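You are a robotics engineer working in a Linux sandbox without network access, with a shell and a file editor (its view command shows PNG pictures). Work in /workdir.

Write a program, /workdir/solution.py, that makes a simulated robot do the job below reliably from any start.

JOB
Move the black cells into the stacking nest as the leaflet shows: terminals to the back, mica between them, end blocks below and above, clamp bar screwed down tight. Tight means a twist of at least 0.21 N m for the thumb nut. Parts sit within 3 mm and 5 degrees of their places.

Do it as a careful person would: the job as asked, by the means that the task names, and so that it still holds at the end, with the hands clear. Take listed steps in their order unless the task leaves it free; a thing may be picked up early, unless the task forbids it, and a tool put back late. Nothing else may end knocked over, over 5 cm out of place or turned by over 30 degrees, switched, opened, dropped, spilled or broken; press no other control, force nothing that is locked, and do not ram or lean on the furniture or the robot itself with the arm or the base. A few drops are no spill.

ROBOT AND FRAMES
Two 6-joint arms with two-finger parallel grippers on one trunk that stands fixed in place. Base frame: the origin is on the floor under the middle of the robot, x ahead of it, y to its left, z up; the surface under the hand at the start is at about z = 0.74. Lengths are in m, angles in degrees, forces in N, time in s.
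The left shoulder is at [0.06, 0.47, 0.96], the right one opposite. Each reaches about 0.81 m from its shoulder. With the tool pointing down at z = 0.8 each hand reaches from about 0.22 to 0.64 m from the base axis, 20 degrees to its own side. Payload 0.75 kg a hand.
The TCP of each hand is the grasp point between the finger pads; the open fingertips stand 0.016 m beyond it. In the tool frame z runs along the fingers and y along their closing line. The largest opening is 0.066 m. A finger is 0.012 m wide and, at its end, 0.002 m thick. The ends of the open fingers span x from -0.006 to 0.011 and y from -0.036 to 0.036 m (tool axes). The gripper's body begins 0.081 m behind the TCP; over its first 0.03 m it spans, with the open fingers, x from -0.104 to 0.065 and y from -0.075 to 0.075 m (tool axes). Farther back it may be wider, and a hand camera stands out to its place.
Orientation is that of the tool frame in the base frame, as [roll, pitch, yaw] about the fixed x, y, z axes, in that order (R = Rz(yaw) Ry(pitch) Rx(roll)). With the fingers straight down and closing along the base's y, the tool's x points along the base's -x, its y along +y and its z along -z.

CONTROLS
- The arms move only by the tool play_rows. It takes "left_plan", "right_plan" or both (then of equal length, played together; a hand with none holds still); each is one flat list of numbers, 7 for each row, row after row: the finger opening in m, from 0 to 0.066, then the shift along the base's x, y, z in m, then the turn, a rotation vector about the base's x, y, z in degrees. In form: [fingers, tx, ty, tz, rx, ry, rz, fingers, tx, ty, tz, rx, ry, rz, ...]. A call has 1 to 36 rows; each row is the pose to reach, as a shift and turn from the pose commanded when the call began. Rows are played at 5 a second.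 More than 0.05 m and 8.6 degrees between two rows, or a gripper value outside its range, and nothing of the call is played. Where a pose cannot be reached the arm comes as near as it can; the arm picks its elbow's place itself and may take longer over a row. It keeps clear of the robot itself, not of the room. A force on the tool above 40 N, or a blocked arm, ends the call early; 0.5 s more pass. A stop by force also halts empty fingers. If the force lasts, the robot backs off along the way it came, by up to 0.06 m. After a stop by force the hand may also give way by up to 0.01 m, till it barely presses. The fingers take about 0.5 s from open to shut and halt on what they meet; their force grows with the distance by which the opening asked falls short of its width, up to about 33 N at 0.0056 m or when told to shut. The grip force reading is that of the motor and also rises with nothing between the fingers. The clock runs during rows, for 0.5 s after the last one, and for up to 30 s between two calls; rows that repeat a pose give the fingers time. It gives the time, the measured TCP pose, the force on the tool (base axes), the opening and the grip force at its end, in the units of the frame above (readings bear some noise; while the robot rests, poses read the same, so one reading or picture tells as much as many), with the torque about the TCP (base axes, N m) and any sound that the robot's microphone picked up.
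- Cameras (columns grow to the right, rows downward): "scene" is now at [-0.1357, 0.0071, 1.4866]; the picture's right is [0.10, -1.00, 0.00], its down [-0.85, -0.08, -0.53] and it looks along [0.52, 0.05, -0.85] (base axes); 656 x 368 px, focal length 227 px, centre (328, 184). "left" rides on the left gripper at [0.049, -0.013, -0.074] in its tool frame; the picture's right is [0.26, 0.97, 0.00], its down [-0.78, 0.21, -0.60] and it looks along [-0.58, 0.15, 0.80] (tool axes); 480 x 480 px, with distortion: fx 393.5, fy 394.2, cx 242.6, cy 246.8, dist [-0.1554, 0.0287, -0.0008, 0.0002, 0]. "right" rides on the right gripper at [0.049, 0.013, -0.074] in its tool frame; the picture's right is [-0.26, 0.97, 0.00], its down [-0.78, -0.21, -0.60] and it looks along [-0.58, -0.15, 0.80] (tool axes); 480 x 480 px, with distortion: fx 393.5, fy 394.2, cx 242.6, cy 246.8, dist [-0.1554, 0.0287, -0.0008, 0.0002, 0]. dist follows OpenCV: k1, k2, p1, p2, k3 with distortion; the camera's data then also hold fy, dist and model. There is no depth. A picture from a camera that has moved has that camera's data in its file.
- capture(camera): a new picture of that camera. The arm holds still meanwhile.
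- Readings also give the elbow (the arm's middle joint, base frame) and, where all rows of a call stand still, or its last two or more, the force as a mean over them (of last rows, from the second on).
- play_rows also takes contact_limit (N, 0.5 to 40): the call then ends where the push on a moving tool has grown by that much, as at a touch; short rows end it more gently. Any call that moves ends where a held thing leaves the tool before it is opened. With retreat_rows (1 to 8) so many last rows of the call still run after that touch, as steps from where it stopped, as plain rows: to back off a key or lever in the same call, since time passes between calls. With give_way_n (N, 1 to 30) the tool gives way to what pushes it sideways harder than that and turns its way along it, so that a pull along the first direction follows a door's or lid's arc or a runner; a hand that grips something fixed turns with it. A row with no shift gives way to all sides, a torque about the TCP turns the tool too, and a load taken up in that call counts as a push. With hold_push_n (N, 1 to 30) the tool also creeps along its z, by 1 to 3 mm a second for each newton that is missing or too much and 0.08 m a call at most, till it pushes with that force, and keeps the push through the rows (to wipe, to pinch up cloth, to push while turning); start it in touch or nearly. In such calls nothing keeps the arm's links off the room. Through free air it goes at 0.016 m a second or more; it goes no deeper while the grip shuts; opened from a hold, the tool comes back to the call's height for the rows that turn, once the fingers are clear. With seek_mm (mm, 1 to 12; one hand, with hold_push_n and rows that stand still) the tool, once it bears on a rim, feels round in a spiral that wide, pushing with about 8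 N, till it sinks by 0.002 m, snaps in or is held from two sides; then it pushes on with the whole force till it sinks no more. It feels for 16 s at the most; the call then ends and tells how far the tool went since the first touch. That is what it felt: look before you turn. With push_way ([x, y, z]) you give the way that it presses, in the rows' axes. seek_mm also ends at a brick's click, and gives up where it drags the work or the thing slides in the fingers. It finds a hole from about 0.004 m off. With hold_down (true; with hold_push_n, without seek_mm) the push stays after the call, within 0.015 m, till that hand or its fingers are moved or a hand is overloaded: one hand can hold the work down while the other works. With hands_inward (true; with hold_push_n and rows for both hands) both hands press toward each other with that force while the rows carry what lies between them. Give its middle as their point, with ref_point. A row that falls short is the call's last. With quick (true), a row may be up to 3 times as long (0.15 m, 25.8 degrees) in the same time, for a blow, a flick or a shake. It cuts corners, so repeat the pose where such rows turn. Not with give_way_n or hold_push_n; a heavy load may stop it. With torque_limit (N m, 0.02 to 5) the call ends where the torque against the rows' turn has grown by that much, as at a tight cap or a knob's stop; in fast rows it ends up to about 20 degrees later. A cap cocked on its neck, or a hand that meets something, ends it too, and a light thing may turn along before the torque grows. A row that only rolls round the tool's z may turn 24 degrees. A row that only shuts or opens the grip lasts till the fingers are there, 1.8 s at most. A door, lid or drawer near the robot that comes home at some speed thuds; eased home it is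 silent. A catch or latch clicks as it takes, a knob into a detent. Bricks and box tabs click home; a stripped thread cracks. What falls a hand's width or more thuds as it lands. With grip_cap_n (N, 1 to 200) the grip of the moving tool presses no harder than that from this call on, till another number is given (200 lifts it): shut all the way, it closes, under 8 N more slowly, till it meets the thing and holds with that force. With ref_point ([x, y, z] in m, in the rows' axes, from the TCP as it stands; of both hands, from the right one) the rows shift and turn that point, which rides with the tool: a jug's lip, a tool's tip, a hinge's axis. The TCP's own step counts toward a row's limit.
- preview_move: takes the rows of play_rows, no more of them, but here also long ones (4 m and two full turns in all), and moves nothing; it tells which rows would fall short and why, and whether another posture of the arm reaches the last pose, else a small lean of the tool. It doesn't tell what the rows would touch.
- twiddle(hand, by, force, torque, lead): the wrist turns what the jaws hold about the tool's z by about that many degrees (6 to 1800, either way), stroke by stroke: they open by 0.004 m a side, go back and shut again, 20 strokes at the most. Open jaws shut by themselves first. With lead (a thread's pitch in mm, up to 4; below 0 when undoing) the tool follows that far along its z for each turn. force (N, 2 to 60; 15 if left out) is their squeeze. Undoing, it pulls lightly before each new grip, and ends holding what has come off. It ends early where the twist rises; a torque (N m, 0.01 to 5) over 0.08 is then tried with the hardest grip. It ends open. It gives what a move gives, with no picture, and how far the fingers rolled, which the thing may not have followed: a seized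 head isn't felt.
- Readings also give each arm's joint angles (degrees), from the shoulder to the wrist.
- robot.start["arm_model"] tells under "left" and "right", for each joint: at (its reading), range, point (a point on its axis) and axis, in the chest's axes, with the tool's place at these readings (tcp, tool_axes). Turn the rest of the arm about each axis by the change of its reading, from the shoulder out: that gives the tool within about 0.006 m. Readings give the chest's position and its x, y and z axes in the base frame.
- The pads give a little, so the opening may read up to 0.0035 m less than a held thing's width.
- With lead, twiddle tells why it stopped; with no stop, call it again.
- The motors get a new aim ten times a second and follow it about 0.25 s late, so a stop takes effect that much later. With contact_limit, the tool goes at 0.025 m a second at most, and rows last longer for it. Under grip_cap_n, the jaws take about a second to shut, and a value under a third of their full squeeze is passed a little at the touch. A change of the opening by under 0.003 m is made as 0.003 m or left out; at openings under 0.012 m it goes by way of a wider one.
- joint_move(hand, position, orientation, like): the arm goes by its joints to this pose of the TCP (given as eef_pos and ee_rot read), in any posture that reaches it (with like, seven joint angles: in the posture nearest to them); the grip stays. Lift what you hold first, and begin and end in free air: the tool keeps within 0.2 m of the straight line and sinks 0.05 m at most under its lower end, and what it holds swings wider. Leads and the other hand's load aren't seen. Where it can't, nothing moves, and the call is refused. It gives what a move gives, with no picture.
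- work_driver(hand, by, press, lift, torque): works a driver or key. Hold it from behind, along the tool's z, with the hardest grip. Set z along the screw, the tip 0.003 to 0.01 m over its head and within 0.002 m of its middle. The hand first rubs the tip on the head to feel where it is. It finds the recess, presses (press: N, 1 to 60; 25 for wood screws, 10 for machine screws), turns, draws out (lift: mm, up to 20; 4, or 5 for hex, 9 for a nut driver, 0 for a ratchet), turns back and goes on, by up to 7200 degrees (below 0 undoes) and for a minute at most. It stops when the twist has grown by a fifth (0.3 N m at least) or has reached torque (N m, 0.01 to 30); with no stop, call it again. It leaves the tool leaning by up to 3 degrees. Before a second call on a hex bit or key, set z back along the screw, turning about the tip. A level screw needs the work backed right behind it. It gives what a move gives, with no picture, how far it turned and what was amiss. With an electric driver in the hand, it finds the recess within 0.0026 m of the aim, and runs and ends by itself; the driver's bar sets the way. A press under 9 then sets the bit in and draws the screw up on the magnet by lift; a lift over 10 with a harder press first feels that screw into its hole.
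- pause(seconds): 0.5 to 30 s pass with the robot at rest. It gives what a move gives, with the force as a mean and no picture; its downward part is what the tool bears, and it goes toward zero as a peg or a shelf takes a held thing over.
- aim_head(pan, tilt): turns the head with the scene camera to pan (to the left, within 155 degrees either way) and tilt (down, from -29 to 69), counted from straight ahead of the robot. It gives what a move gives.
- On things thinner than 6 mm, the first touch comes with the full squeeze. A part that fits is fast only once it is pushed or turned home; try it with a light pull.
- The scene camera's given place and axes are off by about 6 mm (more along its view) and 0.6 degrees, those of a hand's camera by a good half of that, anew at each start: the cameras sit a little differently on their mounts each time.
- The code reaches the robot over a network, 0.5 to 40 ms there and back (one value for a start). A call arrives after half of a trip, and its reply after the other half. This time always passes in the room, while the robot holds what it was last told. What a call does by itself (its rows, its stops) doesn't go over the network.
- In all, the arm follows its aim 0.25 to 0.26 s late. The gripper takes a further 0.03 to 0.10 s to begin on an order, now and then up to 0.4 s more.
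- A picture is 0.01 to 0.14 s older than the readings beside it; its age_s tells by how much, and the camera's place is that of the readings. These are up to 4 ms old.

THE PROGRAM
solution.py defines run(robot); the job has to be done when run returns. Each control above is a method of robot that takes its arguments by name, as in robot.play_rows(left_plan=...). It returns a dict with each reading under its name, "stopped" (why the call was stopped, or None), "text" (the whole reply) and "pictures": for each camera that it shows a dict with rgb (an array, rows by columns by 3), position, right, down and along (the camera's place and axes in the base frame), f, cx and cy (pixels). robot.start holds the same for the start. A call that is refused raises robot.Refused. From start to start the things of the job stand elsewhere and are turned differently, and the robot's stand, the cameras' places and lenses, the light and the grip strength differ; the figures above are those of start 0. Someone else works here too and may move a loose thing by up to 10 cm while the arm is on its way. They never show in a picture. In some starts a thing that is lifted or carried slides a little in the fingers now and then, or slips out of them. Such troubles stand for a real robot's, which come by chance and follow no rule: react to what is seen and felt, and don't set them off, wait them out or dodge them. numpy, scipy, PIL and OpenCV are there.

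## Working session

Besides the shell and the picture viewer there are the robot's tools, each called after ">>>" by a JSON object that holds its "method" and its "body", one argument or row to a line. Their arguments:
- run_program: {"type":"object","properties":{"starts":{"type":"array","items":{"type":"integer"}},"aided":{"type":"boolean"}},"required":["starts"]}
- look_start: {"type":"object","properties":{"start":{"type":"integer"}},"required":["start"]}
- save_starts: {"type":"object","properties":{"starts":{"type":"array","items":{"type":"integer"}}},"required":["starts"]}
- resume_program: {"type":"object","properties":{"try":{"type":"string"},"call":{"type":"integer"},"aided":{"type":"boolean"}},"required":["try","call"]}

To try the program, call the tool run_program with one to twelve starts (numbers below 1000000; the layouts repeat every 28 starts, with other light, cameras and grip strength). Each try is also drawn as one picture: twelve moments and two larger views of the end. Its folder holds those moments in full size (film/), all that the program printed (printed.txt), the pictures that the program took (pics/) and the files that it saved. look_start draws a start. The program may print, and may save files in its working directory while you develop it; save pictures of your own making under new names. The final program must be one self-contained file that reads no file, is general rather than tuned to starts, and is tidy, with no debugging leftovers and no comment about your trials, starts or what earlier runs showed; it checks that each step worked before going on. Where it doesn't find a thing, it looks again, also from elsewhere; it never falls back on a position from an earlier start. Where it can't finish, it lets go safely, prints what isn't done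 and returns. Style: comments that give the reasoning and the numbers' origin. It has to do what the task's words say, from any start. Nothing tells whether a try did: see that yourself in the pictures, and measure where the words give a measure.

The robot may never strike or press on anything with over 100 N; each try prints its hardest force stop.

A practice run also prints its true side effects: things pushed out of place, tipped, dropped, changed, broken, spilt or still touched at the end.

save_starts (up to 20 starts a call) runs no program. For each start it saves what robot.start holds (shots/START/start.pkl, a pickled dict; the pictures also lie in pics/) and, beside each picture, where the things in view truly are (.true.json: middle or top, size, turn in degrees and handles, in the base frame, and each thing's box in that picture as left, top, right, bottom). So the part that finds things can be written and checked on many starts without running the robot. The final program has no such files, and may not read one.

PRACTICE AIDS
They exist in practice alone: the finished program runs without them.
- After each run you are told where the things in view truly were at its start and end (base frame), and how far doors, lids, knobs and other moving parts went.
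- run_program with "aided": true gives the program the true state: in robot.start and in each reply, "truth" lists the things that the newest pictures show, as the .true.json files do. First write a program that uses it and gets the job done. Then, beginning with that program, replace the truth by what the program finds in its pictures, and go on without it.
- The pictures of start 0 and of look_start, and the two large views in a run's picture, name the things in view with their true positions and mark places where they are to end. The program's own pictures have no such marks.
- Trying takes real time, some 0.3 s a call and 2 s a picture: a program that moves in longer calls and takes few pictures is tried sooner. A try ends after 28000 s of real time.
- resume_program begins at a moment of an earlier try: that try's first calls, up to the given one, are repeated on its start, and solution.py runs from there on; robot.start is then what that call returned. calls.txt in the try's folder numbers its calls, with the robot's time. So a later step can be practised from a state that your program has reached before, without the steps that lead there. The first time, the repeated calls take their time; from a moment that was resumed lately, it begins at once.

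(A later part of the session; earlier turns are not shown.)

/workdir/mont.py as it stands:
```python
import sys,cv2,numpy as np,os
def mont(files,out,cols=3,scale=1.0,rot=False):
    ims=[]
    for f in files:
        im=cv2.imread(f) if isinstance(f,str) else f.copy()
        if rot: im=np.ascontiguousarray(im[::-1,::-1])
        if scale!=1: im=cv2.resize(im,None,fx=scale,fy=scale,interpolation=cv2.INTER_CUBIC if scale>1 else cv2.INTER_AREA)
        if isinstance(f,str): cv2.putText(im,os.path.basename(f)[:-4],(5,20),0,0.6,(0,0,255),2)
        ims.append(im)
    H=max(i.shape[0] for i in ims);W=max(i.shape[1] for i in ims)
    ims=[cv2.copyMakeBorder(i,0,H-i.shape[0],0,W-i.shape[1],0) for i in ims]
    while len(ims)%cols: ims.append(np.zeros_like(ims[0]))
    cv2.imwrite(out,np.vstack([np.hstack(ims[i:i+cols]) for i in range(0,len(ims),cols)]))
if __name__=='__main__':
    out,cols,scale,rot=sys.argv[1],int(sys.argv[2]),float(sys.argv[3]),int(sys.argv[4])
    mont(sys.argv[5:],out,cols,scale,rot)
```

View /workdir/tmp/m.png

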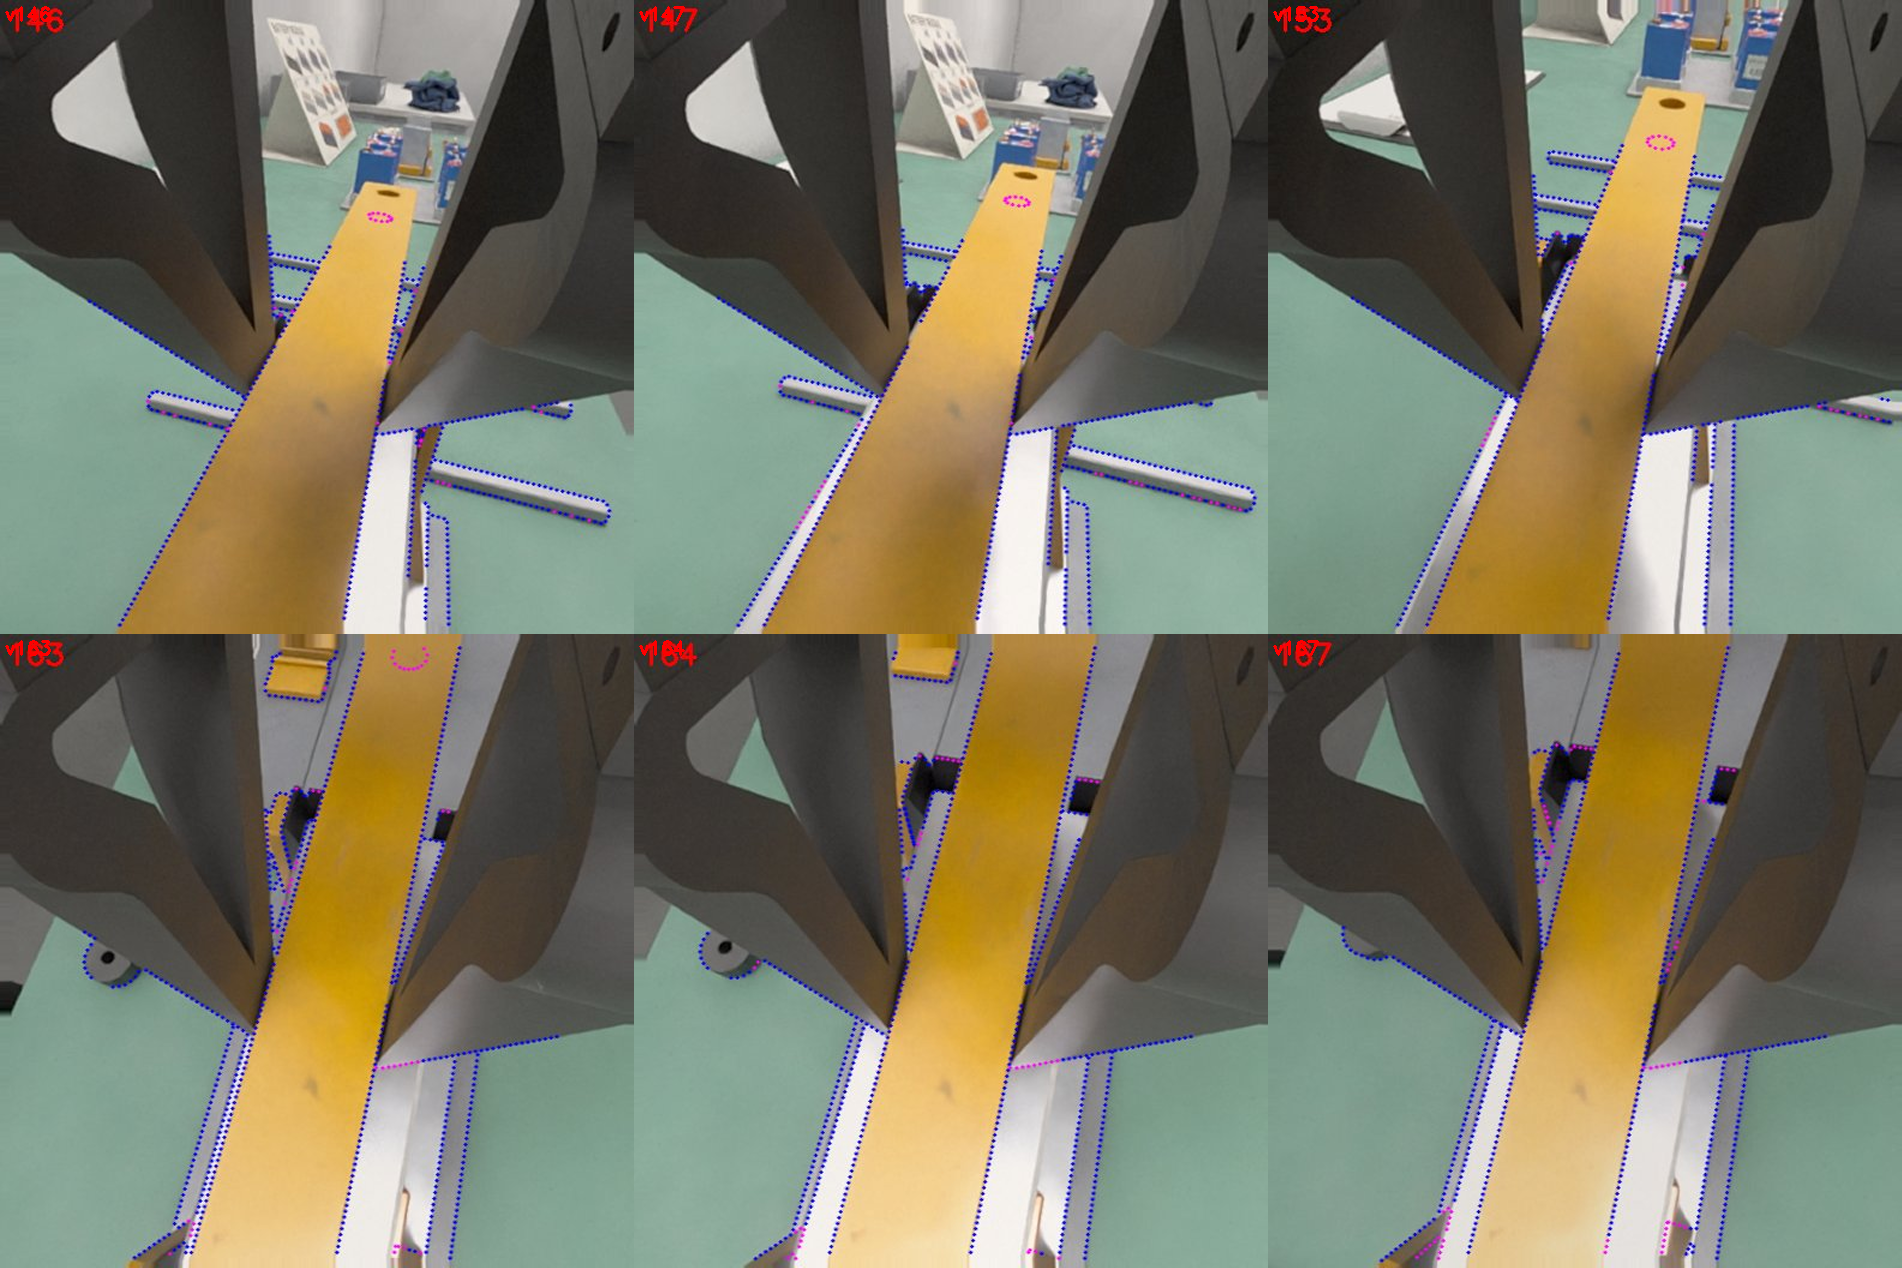

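```bash
cd /workdir && cat src/a_head.py src/b_vision.py
```

```text
"""Stack six cells with mica and end blocks in the stacking nest and clamp them."""
import itertools

import cv2
import numpy as np
from scipy.linalg import block_diag
from scipy.ndimage import maximum_filter
from scipy.optimize import linprog
from scipy.spatial import ConvexHull
from scipy.spatial.transform import Rotation

# ---------------------------------------------------------------------------
# Poses are 4 x 4 matrices. Lengths are in m, angles in degrees.
# ---------------------------------------------------------------------------
MM = 0.001


def pose(p=(0, 0, 0), R=None):
    T = np.eye(4)
    T[:3, 3] = p
    if R is not None:
        T[:3, :3] = R
    return T


def shift(x=0.0, y=0.0, z=0.0):
    return pose((x, y, z))


def turn(axis, degrees):
    c, s = np.cos(np.radians(degrees)), np.sin(np.radians(degrees))
    i, j = {"x": (1, 2), "y": (2, 0), "z": (0, 1)}[axis]
    T = np.eye(4)
    T[i, i], T[i, j], T[j, i], T[j, j] = c, -s, s, c
    return T


def inv(T):
    return pose(-T[:3, :3].T @ T[:3, 3], T[:3, :3].T)


def apply(T, points):
    return np.asarray(points, float) @ T[:3, :3].T + T[:3, 3]


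def nudged(T, step):
    """T shifted by step[:3] and turned about its own origin by step[3:] (rad, outer axes)."""
    return pose(T[:3, 3] + step[:3], cv2.Rodrigues(np.array(step[3:], float))[0] @ T[:3, :3])


def between(A, B):
    """The step for which nudged(A, step) is B."""
    return np.r_[B[:3, 3] - A[:3, 3], Rotation.from_matrix(B[:3, :3] @ A[:3, :3].T).as_rotvec()]


def about(point, T):
    """The motion T, made about a point in place of the origin."""
    return pose(point) @ T @ pose(-np.asarray(point))


def heading(T):
    return np.degrees(np.arctan2(T[1, 0], T[0, 0]))


def upright(T):
    return pose(T[:3, 3]) @ turn("z", heading(T))


def wrap(degrees, period=360.0):
    return (degrees + period / 2) % period - period / 2


def spread(mm, degrees):
    """Standard deviations of a pose, as a step."""
    return np.r_[np.broadcast_to(mm, 3) * MM, np.radians(np.broadcast_to(degrees, 3))]


def raised(T, height):
    return shift(z=height) @ T


# ---------------------------------------------------------------------------
# Seeing: the known shapes are drawn into a picture and moved until their
# outlines lie on the picture's edges.
# ---------------------------------------------------------------------------
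# Colour of each stuff as (log brightness, red against green, green against
# blue), see Picture.colour, and how much its brightness varies with the gloss.
STUFFS = {
    "unknown": ((5.0, 0.0, 0.0), 9.0),
    "green": ((4.94, -0.90, 0.18), 0.20),
    "orange": ((5.04, 0.95, 1.60), 0.30),
    "tan": ((5.25, 0.42, 0.36), 0.20),
    "black": ((3.95, 0.00, 0.00), 0.35),
    "finger": ((3.85, 0.00, 0.05), 0.20),
    "grey": ((4.80, 0.00, -0.06), 0.15),
    "metal": ((5.25, 0.00, -0.05), 0.30),
    "white": ((5.45, 0.00, 0.00), 0.15),
    "red": ((4.85, 2.90, 0.00), 0.25),
}
STUFF = {name: i for i, name in enumerate(STUFFS)}
COLOUR = np.array([c for c, _ in STUFFS.values()])
COLOUR_SD = np.array([(sd, 0.15 + sd * (sd > 1), 0.15 + sd * (sd > 1)) for _, sd in STUFFS.values()])


class Solid:
    """The convex hull of some points, of one stuff."""

    def __init__(self, points, stuff, outline=True):
        self.points = np.array(points, float)
        self.stuff = STUFF[stuff]
        self.outline = outline          # False: it only hides what is behind it
        hull = ConvexHull(self.points)
        _, first, face = np.unique(np.round(hull.equations, 5) + 0.0, axis=0, return_index=True,
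                                   return_inverse=True)
        self.planes = hull.equations[first]
        edges = [(*np.delete(corners, k), face[i], face[j])
                 for i, corners in enumerate(hull.simplices)
                 for k, j in enumerate(hull.neighbors[i]) if i < j and face[i] != face[j]]
        self.edges = np.array(edges)


def box(x, y, z, stuff, outline=True):
    """A box from ranges in mm."""
    return Solid(np.array(list(itertools.product(x, y, z))) * MM, stuff, outline)


def cylinder(x, y, radius, z, stuff, outline=True, sides=24):
    """An upright cylinder, in mm."""
    a = np.arange(sides) * 2 * np.pi / sides
    return Solid([(MM * (x + radius * np.cos(t)), MM * (y + radius * np.sin(t)), MM * h) for t in a for h in z],
                 stuff, outline)


class Thing:
    """Solids at a pose. With a spread the pose is fitted, else it is taken as known.

    The pose of a thing that rides with the camera is in the tool's frame."""

    def __init__(self, solids, T, sd=None, rides=False):
        self.solids, self.T, self.sd, self.rides = solids, T, sd, rides
        self.expected = T
        self.seen = self.matched = 0    # outline points in view, and those found on an edge
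        self.sd_left = sd

    @property
    def share(self):
        """The share of its outline that was found; a few points alone count for little."""
        return self.matched / (self.seen + 5)


class Picture:
    """A camera's picture, freed of its distortion."""

    def __init__(self, data):
        rgb = np.ascontiguousarray(data["rgb"])
        self.f, self.centre = data["f"], np.array([data["cx"], data["cy"]], float)
        self.valid = np.ones(rgb.shape[:2], bool)
        if "dist" in data:
            rim = 24                    # px that the corners move out
            K = np.array([[self.f, 0, data["cx"]], [0, data["fy"], data["cy"]], [0, 0, 1]])
            self.centre += rim
            flat = np.array([[self.f, 0, self.centre[0]], [0, self.f, self.centre[1]], [0, 0, 1]])
            size = (rgb.shape[1] + 2 * rim, rgb.shape[0] + 2 * rim)
            mx, my = cv2.initUndistortRectifyMap(K, np.array(data["dist"], float), None, flat, size, cv2.CV_32FC1)
            self.valid = (mx > 1) & (my > 1) & (mx < rgb.shape[1] - 2) & (my < rgb.shape[0] - 2)
            rgb = cv2.remap(rgb, mx, my, cv2.INTER_CUBIC, borderMode=cv2.BORDER_REPLICATE)
        self.rgb = rgb.astype(np.float32)
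        self.size = np.array(rgb.shape[1::-1])
        R, G, B = cv2.split(cv2.GaussianBlur(self.rgb, (0, 0), 0.7))
        self.colour = cv2.merge([np.log((R + G + B) / 3 + 25), 6 * (R - G) / (R + G + 40), 3 * (G - B) / (G + B + 40)])
        u, _, vt = np.linalg.svd(np.array([data["right"], data["down"], data["along"]], float).T)
        self.T = pose(data["position"], u @ vt)
        # Reaches are given for a hand's camera; the head's shows the bench about four times as coarsely.
        self.scale = 1.0 if "dist" in data else 0.25

    def stuffs(self):
        """The likeliest stuff at each pixel. The bench's green tells the light's strength and cast."""
        green = (self.colour[..., 1] < -0.45) & (abs(self.colour[..., 2] - 0.2) < 0.4) & (self.colour[..., 0] > 4.3)
        light = np.median(self.colour[green], 0) - COLOUR[STUFF["green"]] if green.sum() > 500 else 0
        plain = np.array([STUFF[name] for name in ("green", "orange", "tan", "black", "grey", "metal", "red")])
        return plain[np.argmin([(((self.colour - light - COLOUR[s]) / COLOUR_SD[s]) ** 2).sum(-1) for s in plain], 0)]

    def pixel(self, X):
        return X[..., :2] / np.maximum(X[..., 2:], 1e-3) * self.f + self.centre

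    def ray(self, uv):
        uv = np.asarray(uv, float)
        return np.concatenate([(uv - self.centre) / self.f, np.ones(uv.shape[:-1] + (1,))], -1)

    def inside(self, uv):
        i = np.clip(np.round(uv), 0, self.size - 1).astype(int)
        return ((uv > 1) & (uv < self.size - 2)).all(-1) & self.valid[i[..., 1], i[..., 0]]


def pick(image, uv):
    """The image's values at rows of points."""
    return cv2.remap(image, np.asarray(uv, np.float32), None, cv2.INTER_LINEAR, borderMode=cv2.BORDER_REPLICATE)


class View:
    """Things before a camera.

    tool is the pose that carries the camera, doubt its covariance, mount the camera's pose on it."""

    NEAR = 0.02                         # nothing is drawn nearer to the camera than this

    def __init__(self, picture, things, tool, mount, doubt):
        self.picture, self.things, self.tool, self.mount, self.doubt = picture, things, tool, mount, doubt
        self.expected = tool

    def relative(self, thing):
        return inv(self.mount) @ (thing.T if thing.rides else inv(self.tool) @ thing.T)

    def cast(self, uv):
        """Depth, stuff and thing (-1 for none) that the rays through these pixels meet first."""
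        rays = self.picture.ray(uv)
        depth, stuff, owner = np.full(len(uv), 9.0), np.zeros(len(uv), int), np.full(len(uv), -1)
        for n, thing in enumerate(self.things):
            T = self.relative(thing)
            eye = inv(T)[:3, 3]
            for solid in thing.solids:
                X = apply(T, solid.points)
                if X[:, 2].max() < self.NEAR:
                    continue
                some = np.arange(len(uv))
                if X[:, 2].min() > 0.002:
                    corners = self.picture.pixel(X)
                    lo, hi = corners.min(0), corners.max(0)
                    some = np.flatnonzero((uv[:, 0] > lo[0]) & (uv[:, 0] < hi[0])
                                          & (uv[:, 1] > lo[1]) & (uv[:, 1] < hi[1]))
                    if not len(some):
                        continue
                rate = rays[some] @ (T[:3, :3] @ solid.planes[:, :3].T) + 1e-12
                t = -(solid.planes[:, :3] @ eye + solid.planes[:, 3]) / rate
                enter, leave = np.where(rate < 0, t, 0).max(1), np.where(rate > 0, t, 9).min(1)
                hit = (enter < leave) & (enter < depth[some])
                depth[some[hit]], stuff[some[hit]], owner[some[hit]] = enter[hit], solid.stuff, n
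        return depth, stuff, owner

    def outlines(self, step=5.0, only=None):
        """Points every step px along the visible borders between stuffs that differ clearly."""
        pic, ends, who = self.picture, [], []
        step, clear = max(step * pic.scale, 2), max(2.5 * pic.scale, 1.5)
        for n, thing in enumerate(self.things):
            if only not in (None, thing):
                continue
            T = self.relative(thing)
            eye = inv(T)[:3, 3]
            for k, solid in enumerate(thing.solids):
                if solid.outline:
                    facing = solid.planes[:, :3] @ eye + solid.planes[:, 3] > 0
                    e = np.flatnonzero(facing[solid.edges[:, 2]] | facing[solid.edges[:, 3]])
                    ends.append(apply(T, solid.points)[solid.edges[e, :2]])
                    who.append(np.c_[np.full(len(e), n), np.full(len(e), k), e])
        ends, who = np.concatenate(ends), np.concatenate(who)
        # Cut each edge to the part that is in view.
        lo, hi = np.zeros(len(ends)), np.ones(len(ends))
        left, right = pic.ray([[0, 0], pic.size])
        for normal, offset in (((0, 0, 1), self.NEAR), ((1, 0, -left[0]), 0), ((-1, 0, right[0]), 0),
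                               ((0, 1, -left[1]), 0), ((0, -1, right[1]), 0)):
            a, b = (ends @ np.array(normal, float) - offset).T
            t = a / (a - b + 1e-12)
            lo, hi = np.where(a < 0, np.maximum(lo, np.where(b < 0, 2, t)), lo), np.where(b < 0, np.minimum(hi, t), hi)
        keep = lo < hi
        ends, who, lo, hi = ends[keep], who[keep], lo[keep, None], hi[keep, None]
        A, B = (ends[:, 0] + t * (ends[:, 1] - ends[:, 0]) for t in (lo, hi))
        along = pic.pixel(B) - pic.pixel(A)
        length = np.linalg.norm(along, axis=1) + 1e-9
        count = (length / step + 0.6).astype(int)
        i = np.repeat(np.arange(len(A)), count)
        s = (np.arange(len(i)) - np.repeat(np.cumsum(count) - count, count) + 0.5) / count[i]
        t = (s / B[i, 2] / (s / B[i, 2] + (1 - s) / A[i, 2]))[:, None]
        X, who = A[i] + t * (B[i] - A[i]), who[i]
        uv, normal = pic.pixel(X), (along[:, ::-1] * (1, -1) / length[:, None])[i]
        # A border counts where this edge makes it and both stuffs reach on for some pixels.
        offsets = np.array([0.15, -0.15, clear, -clear])[:, None, None]
        depth, stuff, owner = (v.reshape(4, -1) for v in self.cast((uv + offsets * normal).reshape(-1, 2)))
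        nearest = depth[:2].min(0)
        mean, var = COLOUR[stuff[0]] - COLOUR[stuff[1]], COLOUR_SD[stuff[0]] ** 2 + COLOUR_SD[stuff[1]] ** 2
        contrast = (mean ** 2 / var).sum(1)
        mine = np.where(depth[0] < depth[1], owner[0], owner[1]) == who[:, 0]
        good = ((abs(nearest - X[:, 2]) < 1.2 * MM) & mine & (stuff[0] == stuff[2]) & (stuff[1] == stuff[3])
                & (contrast > 1.5) & pic.inside(uv + 3 * normal) & pic.inside(uv - 3 * normal))
        poses = np.array([inv(self.relative(thing)) for thing in self.things])[who[good, 0]]
        return {"local": np.einsum("nij,nj->ni", poses[:, :3, :3], X[good]) + poses[:, :3, 3],
                "thing": who[good, 0], "edge": who[good, 1:], "uv": uv[good], "normal": normal[good],
                "probe": (mean / var / np.maximum(contrast, 1e-9)[:, None])[good],
                "stuffs": stuff[:2, good].T}

    def find_edges(self, marks, reach):
        """For each outline point: where across it the expected change of colour is, and how sure that is."""
        pic = self.picture
        s = np.arange(-reach - 3, reach + 3.1)
        line = marks["uv"][:, None] + s[:, None] * marks["normal"][:, None]
        level = np.einsum("nsc,nc->ns", pick(pic.colour, line), marks["probe"])
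        jump = (level[:, 5:-1] - level[:, 1:-5] + 2 * (level[:, 4:-2] - level[:, 2:-4])) / 2.4
        peak = np.ones(jump.shape, bool)
        peak[:, 1:] &= jump[:, 1:] >= jump[:, :-1]
        peak[:, :-1] &= jump[:, :-1] >= jump[:, 1:]
        merit = np.minimum(jump, 0.9) * np.exp(-0.5 * (s[3:-3] / (0.9 * reach)) ** 2) * peak * pic.inside(line[:, 3:-3])
        best = merit.argmax(1)
        sure = np.clip((jump[np.arange(len(best)), best] - 0.08) / 0.35, 0, 1) * (merit.max(1) > 0)
        # To a fraction of a pixel: the share of either side's colour on a short line across the edge.
        across = s[3:-3][best][:, None] + np.linspace(-2.5, 2.5, 11)
        rgb = pick(pic.rgb, marks["uv"][:, None] + across[..., None] * marks["normal"][:, None])
        slope = np.einsum("nsc,nc->ns", np.diff(rgb, axis=1), rgb[:, -1] - rgb[:, 0])
        slope = np.maximum(slope - 0.3 * slope.max(1, keepdims=True), 0) + 1e-9
        found = (slope * (across[:, 1:] - 0.25)).sum(1) / slope.sum(1)
        return marks["uv"] + found[:, None] * marks["normal"], sure

    def residuals(self, marks, target, free):
        """Distances (px) of the outline points from their edges, and their slopes by all free poses."""
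        res, J = np.zeros(len(target)), np.zeros((len(target), 6 + 6 * len(free)))
        for n in np.unique(marks["thing"]):
            thing, m = self.things[n], marks["thing"] == n
            camera = self.mount if thing.rides else self.tool @ self.mount
            P = apply(thing.T, marks["local"][m])
            X, normal = apply(inv(camera), P), marks["normal"][m]
            res[m] = ((self.picture.pixel(X) - target[m]) * normal).sum(1)
            g = np.c_[normal, -(normal * X[:, :2]).sum(1) / X[:, 2]] * (self.picture.f / X[:, 2:]) @ camera[:3, :3].T
            if not thing.rides:
                J[m, :6] = -np.c_[g, np.cross(P - self.tool[:3, 3], g)]
            if n in free:
                k = 6 + 6 * free.index(n)
                J[m, k:k + 6] = np.c_[g, np.cross(P - thing.T[:3, 3], g)]
        return res, J

    def fit(self, only=None):
        """Move the tool and the free things, or only one thing, until the outlines lie on the edges."""
        free = [n for n, thing in enumerate(self.things) if thing.sd is not None and only in (None, thing)]
        H = prior = block_diag(np.linalg.inv(self.doubt), *(np.diag(self.things[n].sd ** -2.0) for n in free))
        first = 6 if only else 0
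        for reach in np.maximum(np.round(self.picture.scale * np.array([14, 9, 6, 4, 3])), 2):
            marks = self.outlines(only=only)
            if not len(marks["uv"]):
                break
            target, sure = self.find_edges(marks, reach)
            for scale in (0.6 * reach, 0.35 * reach, 0.25 * reach):
                res, J = self.residuals(marks, target, free)
                # Neighbouring points err together, so each counts as if it were good to 1.5 px only.
                weight = sure / (1 + (res / scale) ** 2) ** 2 / max(1.5, 0.4 * reach) ** 2
                off = np.concatenate([between(self.expected, self.tool)]
                                     + [between(self.things[n].expected, self.things[n].T) for n in free])
                H = J.T @ (weight[:, None] * J) + prior
                step = np.zeros(len(H))
                step[first:] = -np.linalg.solve(H[first:, first:], (J.T @ (weight * res) + prior @ off)[first:])
                self.tool = nudged(self.tool, step[:6])
                for k, n in enumerate(free):
                    self.things[n].T = nudged(self.things[n].T, step[6 + 6 * k:12 + 6 * k])
            on_edge = (abs(self.residuals(marks, target, free)[0]) < 1.5) & (sure > 0.15)
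            for n, thing in enumerate(self.things):
                if only in (None, thing):
                    thing.seen, thing.matched = (marks["thing"] == n).sum(), on_edge[marks["thing"] == n].sum()
        covariance = np.linalg.inv(H)
        self.doubt_left = covariance[:6, :6]
        for k, n in enumerate(free):
            self.things[n].sd_left = np.sqrt(np.diag(covariance))[6 + 6 * k:12 + 6 * k]
        return self

    def merit(self, thing):
        """What speaks for a thing's pose: the outline points on an edge less the others, also of what it hides or bares."""
        marks = self.outlines()
        if not len(marks["uv"]):
            return 0
        target, sure = self.find_edges(marks, max(round(4 * self.picture.scale), 2))
        near = np.where(marks["thing"] == self.things.index(thing), 1.5, max(3 * self.picture.scale, 1.5))
        return np.where((np.linalg.norm(target - marks["uv"], axis=1) < near) & (sure > 0.15), 1, -1).sum()

    def best_shift(self, marks, reach, rolls, width):
        """The roll (degrees) and shift (px) in the picture that lay the outline points best on their edges."""
        soft = cv2.GaussianBlur(self.picture.colour, (0, 0), 0.5 * width)
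        line = np.arange(-int(reach / width), int(reach / width) + 0.1) * width
        shifts = np.stack(np.meshgrid(line, line), -1).reshape(-1, 2)
        middle = marks["uv"].mean(0)
        best = (-np.inf, 0.0, np.zeros(2), middle)
        for roll in rolls:
            uv = (marks["uv"] - middle) @ turn("z", roll)[:2, :2].T + middle
            uv = uv[:, None] + shifts
            side = width * marks["normal"][:, None]
            jump = np.einsum("nsc,nc->ns", pick(soft, uv + side) - pick(soft, uv - side), marks["probe"])
            merit = np.clip(jump, -0.3, 0.7).mean(0) - 0.03 * (shifts ** 2).sum(1) / reach ** 2
            if merit.max() > best[0]:
                best = (merit.max(), roll, shifts[merit.argmax()], middle)
        return best

    def search(self, reach, rolls=(0,), thing=None, width=3.0):
        """A coarse search that brings the tool, or else one thing, near enough for fit."""
        marks = self.outlines(10.0 if thing is None else 5.0, thing)
        index = [n for n, other in enumerate(self.things) if (other is thing if thing else not other.rides)]
        chosen = np.flatnonzero(np.isin(marks["thing"], index))
        if len(chosen) < 8:
            return 0.0
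        marks = {key: value[chosen[::1 + len(chosen) // 400]] for key, value in marks.items()}
        merit, roll, move, middle = self.best_shift(marks, reach * self.picture.scale, rolls, max(width * self.picture.scale, 1.2))
        target = (marks["uv"] - middle) @ turn("z", roll)[:2, :2].T + middle + move
        free, prior = (index, np.diag(thing.sd ** -2.0)) if thing else ([], np.linalg.inv(self.doubt))
        for _ in range(3):
            parts = [self.residuals({**marks, "normal": np.tile(axis, (len(target), 1))}, target, free)
                     for axis in np.eye(2)]
            res, J = np.concatenate([p[0] for p in parts]), np.concatenate([p[1] for p in parts])[:, -6:]
            off = between(thing.expected, thing.T) if thing else between(self.expected, self.tool)
            weight = 1 / len(target)
            step = -np.linalg.solve(weight * J.T @ J + prior, weight * J.T @ res + prior @ off)
            if thing:
                thing.T = nudged(thing.T, step)
            else:
                self.tool = nudged(self.tool, step)
        return merit
```

```bash
cd /workdir && cat src/f_bench.py src/g_find.py
```

```text
# ---------------------------------------------------------------------------
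# The bench with what is known to lie on it.
# ---------------------------------------------------------------------------
ROUGHLY = spread([6, 6, 1.5], [2, 2, 5])                # how well a part's pose is known from afar
AMPLE = 36 * MM                                         # room on the way: a stretched arm sags by 20 mm as it sets off


class Part:
    def __init__(self, kind, T, sd):
        self.kind, self.size = kind, SIZE[kind]
        self.T, self.sd = T, sd         # in the base frame; while it is held, in the tool's
        self.placed = self.tight = False
        self.taken_at = None            # the tool's pose when it gripped the part
        self.seen, self.share = 0, 0.0  # how it showed in the last picture, see Thing

    @property
    def boxes(self):
        if self.kind == "nut":          # four strips make an octagon
            return Boxes([turn("z", yaw) for yaw in (0, 45, 90, 135)], [self.size * (0.5, 0.2, 0.5)] * 4)
        return Boxes(np.eye(4), self.size / 2)


class Bench:
    def __init__(self, robot):
        self.robot = robot
        self.arms = [Arm(robot, "left"), Arm(robot, "right")]
        self.T, self.parts, self.backdrop = None, [], Boxes()

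    def lying(self):
        return [part for part in self.parts if all(part is not arm.held for arm in self.arms)]

    def loose(self, kind=None):
        return [part for part in self.parts if not part.placed and kind in (None, part.kind)]

    def obstacles(self, *without, fixed=True):
        return sum((part.boxes.at(part.T) for part in self.lying() if part not in without),
                   (FIXTURE_BOXES + self.backdrop).at(self.T) + DECK if fixed and self.T is not None else Boxes())

    def in_the_nest(self, part):
        return (abs(apply(inv(self.T), part.T[:3, 3])[:2]) < (55 * MM, 115 * MM)).all()

    def resting(self, part, T):
        """The pose in which the part would lie at T's place and heading: its middle as low as what is under it allows."""
        T, support = upright(T), self.obstacles(part, fixed=False) + FIXTURE_BOXES.at(self.T)
        grid = np.array([(x, y, 0) for x in np.linspace(-0.5, 0.5, 14) for y in np.linspace(-0.47, 0.47, 25)]) * part.size
        if part.kind == "nut":          # it stands on its boss
            T[2, 3] = np.median(support.top(apply(T, grid / 2))) + part.size[2] / 2
            return T
        under = support.top(apply(T, grid))
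        # The underside is the plane over all these points that is lowest in the middle.
        z, a, b = linprog([1, 0, 0], -np.c_[np.ones(len(grid)), grid[:, :2]], -under, bounds=(None, None)).x
        T[2, 3] = z + part.size[2] / 2 * np.sqrt(1 + a * a + b * b)
        return T @ turn("y", -np.degrees(np.arctan(a))) @ turn("x", np.degrees(np.arctan(b)))

    def room(self, arm, q, obstacles, opening, far=0.03):
        """The least distance of the arm from the obstacles, for rows of angles."""
        tool, link, forearm = arm.links(q)
        fingers, body = finger_boxes(opening), body_boxes(arm.side)
        return np.min([gaps(tool, fingers, obstacles, far) + 3 * MM,        # their boxes are ample
                       gaps(tool, body, obstacles, far), gaps(link, LINK_BOXES, obstacles, far),
                       gaps(forearm, FOREARM_BOXES, obstacles, far),
                       gaps(forward(arm.shoulder, q)[0], fingers + body, DECK, far)], 0)    # the robot goes by its readings

    def ways_to_lie(self, part, T):
        """The poses in which the part may rest about there: near an edge it may have tipped or not."""
        ways = []
        for x, y in ((0, 0), (7, 0), (-7, 0), (0, 7), (0, -7)):
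            way = self.resting(part, shift(x * MM, y * MM) @ T)
            way[:2, 3] = T[:2, 3]
            if all(abs(between(way, other) / spread(3, 3)).max() > 1 for other in ways):
                ways.append(way)
        return ways + [way @ turn("z", 180) for way in ways if part.kind == "cell"]

    def match(self, view, n, guesses, reach, spares=()):
        """Fit the view's thing n from each guess of a pose and spread, and keep the best; spares serve where none fits well."""
        best, most = view.things[n], -np.inf
        for k, (T, sd) in enumerate([*guesses, *spares]):
            if k >= len(guesses) and best.share > 0.72:
                break
            view.things[n] = thing = Thing(best.solids, T, sd, best.rides)
            view.search(reach, (-6, -3, 0, 3, 6), thing)
            view.fit(thing)
            merit = view.merit(thing)
            say('     guess', k, thing.matched, thing.seen, merit, u(between(guesses[0][0], thing.T))) if VERBOSE else 0  # DEV
            if merit > most + (3 + 0.05 * best.seen) * (1 if k < len(guesses) else 2.5):    # earlier guesses are likelier
                best, most = thing, merit
        view.things[n] = best

    def guesses(self, arm, part, unsure):
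        """Likely poses of a part with their spreads, and less likely ones."""
        loosely = spread(5, 6)
        if part is not arm.held:
            likely = [(T, ROUGHLY) for T in self.ways_to_lie(part, part.T)] if unsure else [(part.T, part.sd)]
            return likely, [] if part.placed else [(part.T, spread(8, 10))]
        # The pads turn a part square and push it to the middle. It slips most easily by turning about the closing line.
        across = part.T[:3, 0] * np.sign(part.T[1, 0])
        square = about(TIP, pose(R=Rotation.align_vectors([(0, 1, 0)], [across])[0].as_matrix())) @ part.T
        square[1, 3] = 0
        likely = ([(square, spread(3, 4)), (part.T, spread(3, 4))] if unsure
                  else [(part.T, spread(0.3, 0.25)), (part.T, spread(2, [1, 3, 1]))])
        slipped = [about(TIP, turn("y", angle)) @ square for angle in (0, 8, -8, 18, -18, 30, -30, 45, -45, 65, -65)]
        slipped[3:3] = [square @ shift(y=y * MM) for y in (12, -12)]
        return likely, [(T, loosely) for T in slipped]

    def look(self, arm, focus=None, unsure=False, calibrate=False):
        """Take a picture with the arm's camera and correct the poses of the tool and of the parts in view.

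        The part in focus is searched for more widely; unsure: it may also lie in another way than was thought."""
        debug_before(self, arm, focus, unsure, calibrate)  # DEV
        picture = Picture(self.robot.capture(camera=arm.name)["pictures"][arm.name])
        arm.read = picture.T @ inv(arm.told_mount)
        arm.q = backward(arm.shoulder, arm.read)[0]
        doubt, slopes = arm.expect()
        parts = self.lying() + [arm.held] * (arm.held is not None)
        fingers = Thing(finger_solids(arm.opening), np.eye(4), spread(3, 0.2) if calibrate else None, True)
        view = View(picture, [Thing(SOLIDS[part.kind], part.T, part.sd, part is arm.held) for part in parts]
                    + [fingers, Thing(BENCH + FIXTURE, self.T)], arm.tool, arm.mount, doubt)
        if np.degrees(np.sqrt(doubt.diagonal()[3:].max())) > 1.5:
            view.search(70, (-8, -4, 0, 4, 8), width=5)
        view.search(21, (-2, 0, 2))
        if calibrate:
            view.search(33, thing=fingers)
        if focus:
            likely, spares = self.guesses(arm, focus, unsure)
            self.match(view, parts.index(focus), likely, 45 if unsure else 24, spares)
        view.fit()
        if calibrate:                   # the fingers are where the tool is: what differs is the camera's place
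            view.mount, view.tool, fingers.T = inv(fingers.T) @ arm.mount, view.tool @ fingers.T, np.eye(4)
            arm.mount = view.mount
        arm.learn(view, slopes)
        for part, thing in zip(parts, view.things):
            part.seen, part.share = thing.seen, thing.share
            near = np.linalg.norm(view.relative(thing)[:3, 3]) < 0.42      # from farther off a fit is no better than ROUGHLY
            if thing.share > (0.45 if part is focus else 0.6) and (near or part is focus):
                part.T, part.sd = thing.T, np.maximum(thing.sd_left, spread(1, 0.7))
        debug_view(self, arm, view, focus and view.things[parts.index(focus)])  # DEV
        return view

    def travel(self, arm, goal, opening=None):
        """Go to a true pose: straight up as far as needed, across by the joints, straight down."""
        obstacles, start = self.obstacles(), arm.tool
        wide = max(arm.opening, opening or 0)

        def room(q):
            held = gaps(arm.links(q)[0], arm.held.boxes.at(arm.held.T), obstacles, AMPLE) if arm.held else 1.0
            return np.minimum(self.room(arm, q, obstacles, wide, AMPLE), held)

        ends = room(np.vstack([arm.q, arm.angles(goal)]))
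        for height in min(start[2, 3], goal[2, 3]) + np.arange(0, 0.36, 0.02):
            a, b = (raised(T, max(0, height - T[2, 3])) for T in (start, goal))
            up = arm.line(a, start, 14)
            down = np.vstack([arm.line(b, goal, 14)[::-1], arm.angles(goal)])
            count = int(abs(down[0] - up[-1]).max() / 1.5) + 2
            across = np.linspace(up[-1], down[0], count)
            # Near its ends the way may be as tight as the ends are; farther off it needs ample room.
            tcp = arm.links(across)[0][:, :3, 3]
            need = np.minimum(AMPLE, np.minimum(ends[0] + 0.6 * np.linalg.norm(tcp - start[:3, 3], axis=1),
                                                ends[1] + 0.5 * np.linalg.norm(tcp - goal[:3, 3], axis=1)))
            if ((room(across) >= need - MM).all() and room(up).min() >= min(ends[0], 4 * MM) - 2 * MM
                    and room(down).min() >= min(ends[1], 4 * MM) - 2 * MM):
                stopped = arm.follow(np.vstack([up, across, down]), opening)
                if stopped:
                    raise Trouble(f"the {arm.name} arm was stopped on its way: {stopped}")
                return
        raise Trouble(f"no free way for the {arm.name} arm")

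    def rise(self, arm, height):
        """Go up, and a little aside where that gives more room: a hand that rubs on a guide jams if it is pulled straight up."""
        obstacles, best = self.obstacles(), (-np.inf, None)
        for x, y in itertools.product((0, -5 * MM, 5 * MM), repeat=2):
            aside = shift(x, y, min(height, 20 * MM)) @ arm.tool
            path = np.vstack([arm.line(aside), arm.line(raised(aside, max(height - 20 * MM, 0)), aside)])
            room = np.minimum(self.room(arm, path, obstacles, arm.opening), 9 * MM)
            if arm.held:
                room = np.minimum(room, gaps(arm.links(path)[0], arm.held.boxes.at(arm.held.T), obstacles) + 8 * MM)
            best = max(best, (room.mean() - 0.2 * np.hypot(x, y), path), key=lambda pair: pair[0])
        return arm.follow(best[1], pace=0.5, free=False)

    def park(self, arm):
        """Fold the arm at its own side, out of the other's way and of the head camera's view."""
        if not arm.parked:
            self.travel(arm, arm.links(np.array([5 * arm.side, -5, 105, 0, 80, 0]))[0][0])
            arm.parked = True

    def go_and_see(self, arm, point, focus=None, calibrate=False):
        """Look at a point, clear of the fingers, from as upright a pose as the arm reaches. Returns the view, or None."""
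        away = np.degrees(np.arctan2(*(point - arm.shoulder)[1::-1]))
        for lean, distance in itertools.product(range(-10, 56, 5), (0.32, 0.38)):
            R = (turn("z", away) @ turn("y", 180 - lean))[:3, :3]
            T = pose(point - R @ (arm.mount[:3, 3] + distance * np.array([-0.38, 0, 0.92])), R)
            q = arm.angles(T)
            if ((q > LOWEST + 20) & (q < HIGHEST - 10)).all() and self.room(arm, q, self.obstacles(), 0.066)[0] > 25 * MM:
                self.use(arm)
                self.travel(arm, T, 0.066)
                return self.look(arm, focus, focus is not None, calibrate)
        return None

    def use(self, arm):
        """Make way for this arm."""
        for other in self.arms:
            if other is not arm:
                self.park(other)


# ---------------------------------------------------------------------------
# Finding the fixture and the parts.
# ---------------------------------------------------------------------------
WANTED = {"cell": 6, "mica": 5, "block": 2, "bar": 1, "nut": 2}
MADE_OF = {"cell": ("black", "red"), "mica": ("tan",), "block": ("metal", "grey", "white"), "bar": ("orange",),
           "nut": ("black",)}
MAP_STEP = 3 * MM
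MAP = np.stack(np.meshgrid(np.arange(-0.25, 0.36, MAP_STEP), np.arange(-0.6, 0.6, MAP_STEP), indexing="ij"), -1)
HEAD_DOUBT = np.diag(spread(6, 0.6) ** 2)               # how far off the head camera's given pose is


def find_fixture(picture):
    """The bench frame, from the head camera's picture; None if the fixture doesn't show."""
    best = (-np.inf, None)
    for x, y in itertools.product(np.arange(0.36, 0.62, 0.05), np.arange(-0.25, 0.26, 0.05)):
        fixture = Thing(BENCH + FIXTURE, shift(x, y, BENCH_Z), spread([50, 50, 0.1], [0.01, 0.01, 10]))
        view = View(picture, [fixture], picture.T, np.eye(4), HEAD_DOUBT / 100)
        best = max(best, (view.search(40, range(-9, 10, 3), fixture, width=6), view), key=lambda pair: pair[0])
    view = best[1].fit().fit()
    return view.things[0].T if view.things[0].share > 0.35 else None


def from_above(bench, view, height):
    """Maps of the bench at a height: the stuff that is seen, the stuff that is foreseen, and what is in sight."""
    picture = view.picture
    X = apply(inv(view.tool @ view.mount) @ bench.T, np.dstack([MAP, np.full(MAP.shape[:2], height)]))
    uv = picture.pixel(X)
    in_sight = picture.inside(uv) & (X[..., 2] > 0)
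    seen, foreseen = np.zeros((2,) + in_sight.shape, int)
    seen[in_sight] = picture.stuffs()[tuple(np.round(uv[in_sight]).astype(int).T[::-1])]
    depth, foreseen[in_sight], _ = view.cast(uv[in_sight])
    in_sight[in_sight] = depth > X[in_sight, 2] - 25 * MM
    return seen, foreseen, in_sight


def find_backdrop(bench, view):
    """Boxes for what stands behind the fixture, such as the leaflet: it begins where the green bench ends for long."""
    seen, _, in_sight = from_above(bench, view, 0.0)
    covered = cv2.blur(np.where(in_sight, seen != STUFF["green"], 0.5).astype(np.float32), (9, 1))
    boxes, depth = Boxes(), round(0.09 / MAP_STEP)      # deeper than any part that lies there
    first = np.searchsorted(MAP[:, 0, 0], 0.14)
    for j in range(0, MAP.shape[1], 10):
        feet = [i for i in range(first, len(MAP) - depth) if covered[i, j] > 0.8 and covered[i:i + depth, j].mean() > 0.9]
        if feet:                        # the leaflet leans back by some 30 degrees; 20 are reckoned with
            boxes += Boxes.of(((0, 60), (-20, 20), (0, 320))).at(shift(*MAP[feet[0], j]) @ turn("y", 20))
    return boxes


def likely_places(kind, maps):
    """Where the maps show a patch of the kind's size and colour that nothing known accounts for: x, y and heading."""
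    def mean(image, patch):
        return cv2.filter2D(image.astype(np.float32), -1, patch / patch.sum(), borderType=cv2.BORDER_CONSTANT)

    seen, foreseen, in_sight = maps
    own = [STUFF[name] for name in MADE_OF[kind]]
    evidence = np.where(np.isin(seen, own), 1.0 - np.isin(foreseen, own), -1.0) * in_sight
    count = int(np.hypot(*SIZE[kind][:2]) / 2 / MAP_STEP) + 7
    offsets = np.stack(np.meshgrid(*[np.arange(-count, count + 1) * MAP_STEP] * 2, indexing="ij"), -1)
    yaws, scores = range(0, 180, 180 if kind == "nut" else 5), []
    for yaw in yaws:
        local = abs(offsets @ turn("z", yaw)[:2, :2])
        beyond = np.hypot(*local.T) - SIZE[kind][0] / 2 if kind == "nut" else (local - SIZE[kind][:2] / 2).max(-1)
        inside, ring = beyond < -MM, (beyond > 9 * MM) & (beyond < 18 * MM)
        label = 1.0
        if kind == "cell":              # two black ends with the bright label between them
            inside &= local[..., 1] > 42 * MM
            label = mean(seen == STUFF["metal"], (local < (12 * MM, 28 * MM)).all(-1))
        scores.append(mean(evidence, inside) - 1.5 * mean(evidence > 0, ring) + label - 1)
    # Beyond these bounds are the bench's dark front edge and the next table.
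    score = np.where((MAP[..., 0] > -0.22) & (abs(MAP[..., 1]) < 0.5), np.max(scores, 0), -1)
    yaw = np.array(yaws)[np.argmax(scores, 0)]
    for _ in range(WANTED[kind] + 4):
        best = np.unravel_index(score.argmax(), score.shape)
        if score[best] < (-0.15 if kind == "cell" else 0.2):   # cells lie close together, which lowers their scores
            return
        say('  candidate', kind, MAP[best] * 1000, yaw[best], round(float(score[best]), 2))  # DEV
        yield (*MAP[best], yaw[best])
        local = abs((MAP - MAP[best]) @ turn("z", yaw[best])[:2, :2])
        score[(local < 0.8 * SIZE[kind][:2]).all(-1)] = -1


def missing(bench):
    return [kind for kind, count in WANTED.items() if sum(part.kind == kind for part in bench.parts) < count]


def terminals_first(view, T):
    """A cell's pose, turned round if its red terminal shows at the other side."""
    ways = [T, T @ turn("z", 180)]
    tab = np.array([(x, y, 7) for x in (19, 22, 25) for y in (34, 42, 50)]) * MM
    uv = np.array([view.picture.pixel(apply(inv(view.tool @ view.mount) @ way, tab)) for way in ways])
    redness = pick(view.picture.colour, uv)[..., 1].mean(1)
    return ways[int(redness[1] > redness[0] + 0.15)]


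def discover(bench, view, level):
    """Add the missing parts that the view shows lying about that high over the bench."""
    for kind in missing(bench):
        eye, top = (view.tool @ view.mount)[:3, 3], level + SIZE[kind][2]
        for x, y, yaw in likely_places(kind, from_above(bench, view, top)):
            part, T = Part(kind, None, ROUGHLY), bench.T @ shift(x, y, top) @ turn("z", yaw)
            sight = T[:3, 3] - eye
            for _ in range(2):          # along the line of sight to the height at which it rests
                part.T = bench.resting(part, T)
                T[:3, 3] += sight * np.clip(part.T[2, 3] + part.size[2] / 2 - T[2, 3], -0.012, 0.012) / sight[2]
            if abs(part.T[2, 3] + part.size[2] / 2 - T[2, 3]) > 12 * MM:
                continue
            view.things.insert(0, Thing(SOLIDS[kind], part.T))
            bench.match(view, 0, [(T, ROUGHLY) for T in bench.ways_to_lie(part, part.T)], 20)
            thing = view.things[0]
            say('    fit', thing.matched, thing.seen, rel(bench, thing.T))  # DEV
            if thing.share > 0.45 and gaps(thing.T, part.boxes, bench.obstacles())[0] > -6 * MM:
                part.T = thing.T = thing.expected = terminals_first(view, thing.T) if kind == "cell" else thing.T
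                bench.parts.append(part)
                if kind not in missing(bench):
                    break
            else:
                view.things.pop(0)


def head_view(bench, picture):
    """Fit the head camera's view, and forget the parts that it clearly doesn't show in their places."""
    things = [Thing(SOLIDS[part.kind], part.T) for part in bench.parts]
    view = View(picture, things + [Thing(BENCH + FIXTURE, bench.T)], picture.T, np.eye(4), HEAD_DOUBT)
    view.search(16)
    view.fit()
    for part, thing in list(zip(bench.parts, things)):
        say('  head', part.kind, rel(bench, part.T), thing.matched, thing.seen)  # DEV
        if not bench.in_the_nest(part) and thing.seen > 20 and thing.share < 0.5:
            bench.parts.remove(part)
            view.things.remove(thing)
    return view


def find_bench(bench):
    """Find the fixture with the head camera, and measure each hand's camera and each arm's errors against it."""
    for arm in bench.arms:
        bench.park(arm)
    for pan, tilt in ((0, 50), (15, 62), (-15, 40)):
        bench.robot.aim_head(pan=pan, tilt=tilt)
        picture = Picture(bench.robot.capture(camera="scene")["pictures"]["scene"])
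        T = find_fixture(picture)
        if T is not None:
            break
    else:
        raise Trouble("the stacking nest isn't to be seen")
    bench.T = T
    view = head_view(bench, picture)
    for _ in range(2):                  # parts hide edges of the fixture, so the first fit, without them, is a little off
        bench.parts, view.things = [], view.fit().things[-1:]
        bench.backdrop = find_backdrop(bench, view)
        discover(bench, view, 8 * MM)
    bench.T = upright(picture.T @ inv(view.tool) @ T)
    bench.T[2, 3] = BENCH_Z
    for part in bench.parts:
        part.T = bench.T @ inv(T) @ part.T
    debug_view(bench, None, view, None)  # DEV
    for arm in bench.arms[::-1]:
        bench.go_and_see(arm, apply(bench.T, (-0.05, 0.18 * arm.side, 0)), calibrate=True)


def look_closely(bench, part):
    """Look at a part with the nearer hand's camera, else with the other's. Returns whether it is there."""
    point = part.T[:3, 3]
    arms = sorted(bench.arms, key=lambda arm: np.linalg.norm(point - arm.shoulder))
    return any(bench.go_and_see(arm, point, part) and part.share > 0.45 for arm in arms)


def confirm(bench):
    """Look closely at each part that is only roughly known, and forget those that aren't there or are known twice."""
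    for part in sorted(bench.loose(), key=lambda part: -part.T[1, 3]):
        if np.array_equal(part.sd, ROUGHLY) and not (
                look_closely(bench, part) and gaps(part.T, part.boxes, bench.obstacles(part, fixed=False))[0] > -6 * MM):
            say('not confirmed', part.kind, rel(bench, part.T))  # DEV
            bench.parts.remove(part)


def find_parts(bench, anew):
    """Find the missing parts, with the hands' cameras what the head camera doesn't show. anew: doubt all that is loose."""
    # A part that has slipped may also lie in the nest or across the guides.
    levels = [8 * MM, max([part.T[2, 3] + part.size[2] / 2 - BENCH_Z for part in bench.parts if part.placed] + [NEST_FLOOR]),
              GUIDE_TOP]
    for part in bench.loose() if anew else ():
        part.sd = ROUGHLY
    for n in range(2):                  # only what a close look has shown to be gone is searched for
        if missing(bench) if n else anew:
            for arm in bench.arms:
                bench.park(arm)
            view = head_view(bench, Picture(bench.robot.capture(camera="scene")["pictures"]["scene"]))
            for level in levels:
                discover(bench, view, level)
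            debug_view(bench, None, view, None)  # DEV
        confirm(bench)
    left, right = bench.arms
    for arm, x, y in ((left, 110, 0), (left, 100, 300), (left, -120, 300), (left, -120, 50),
                      (right, 110, -50), (right, 100, -300), (right, -120, -300), (right, -120, 0)):
        view = missing(bench) and bench.go_and_see(arm, apply(bench.T, (x * MM, y * MM, 0)))
        for level in levels if view else ():
            discover(bench, view, level)
        confirm(bench)
    say('missing', missing(bench))  # DEV
```

```bash
cd /workdir && R=runs/037_start58 && python3 mont.py tmp/m.png 3 1.2 0 $R/v136.jpg $R/v138.jpg $R/v139.jpg $R/v140.jpg $R/v141.jpg $R/v155.jpg && python3 -c "
import cv2
im=cv2.imread('$R/v137.jpg'); cv2.imwrite('tmp/m2.png', cv2.resize(im[100:300,200:480],None,fx=5,fy=5,interpolation=cv2.INTER_CUBIC))"; cat dev.py
```

```text
import pickle,json,sys,time,glob
for _f in sorted(glob.glob('/workdir/src/[a-z]_*.py'))+['/workdir/debug.py']: exec(compile(open(_f).read(),_f,'exec'))
from mont import mont
def toolpose(r,h): return pose(r[h+'_eef_pos'],Rotation.from_euler('xyz',r[h+'_ee_rot'],degrees=True).as_matrix())
class Fake:
    Refused=KeyError
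    def joint_move(s,**k): raise KeyError
    def __init__(s,n): s.start=pickle.load(open(f'/workdir/shots/{n}/start.pkl','rb'))
def truths(n):
    TT={}
    for c in('scene','left','right'):
        for t in json.load(open(f'/workdir/shots/{n}/pics/000_{c}.true.json'))['things']: TT[tuple(t['centre'])]=t
    return list(TT.values())
def truebench(n):
    B=Bench(Fake(n)); TT=truths(n)
    c=np.array([t['centre'] for t in TT if t['name']=='black cell']).mean(0)
    B.T=shift(round(c[0]+0.007,2),round(c[1]-0.2935,2),0.74)
    B.parts=[Part(KIND[t['name']],truthpose(t),spread([2,2,1],[1,1,2])) for t in TT]
    for p,t in zip(B.parts,TT):
        if t['tilt']>1: p.T=B.resting(p,p.T)
    return B
def loadpic(f):
    d=json.load(open(f[:-4]+'.json')); d['rgb']=cv2.imread(f)[:,:,::-1]; return d
class Replay:
    calls=0; start={}
    def __init__(s,f): s.f=f
    def capture(s,camera): return {'pictures':{camera:loadpic(s.f)}}
def relook(run,n):
    run=glob.glob(f'/workdir/runs/{run}*')[0]; before=pickle.load(open(run+'/log.pkl','rb'))[2]
    k=[b[0] for b in before].index(n); _,st,a,f,unsure,cal=before[k]
    pics=[p for p in sorted(glob.glob(run+'/pics/*.png'),key=lambda p:int(os.path.basename(p).split('_')[0])) if 'scene' not in p and '/000_' not in p]
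    B=restore(Replay(pics[k]),st); return B,B.look(B.arms[a],None if f is None else B.parts[f],unsure,cal)
```

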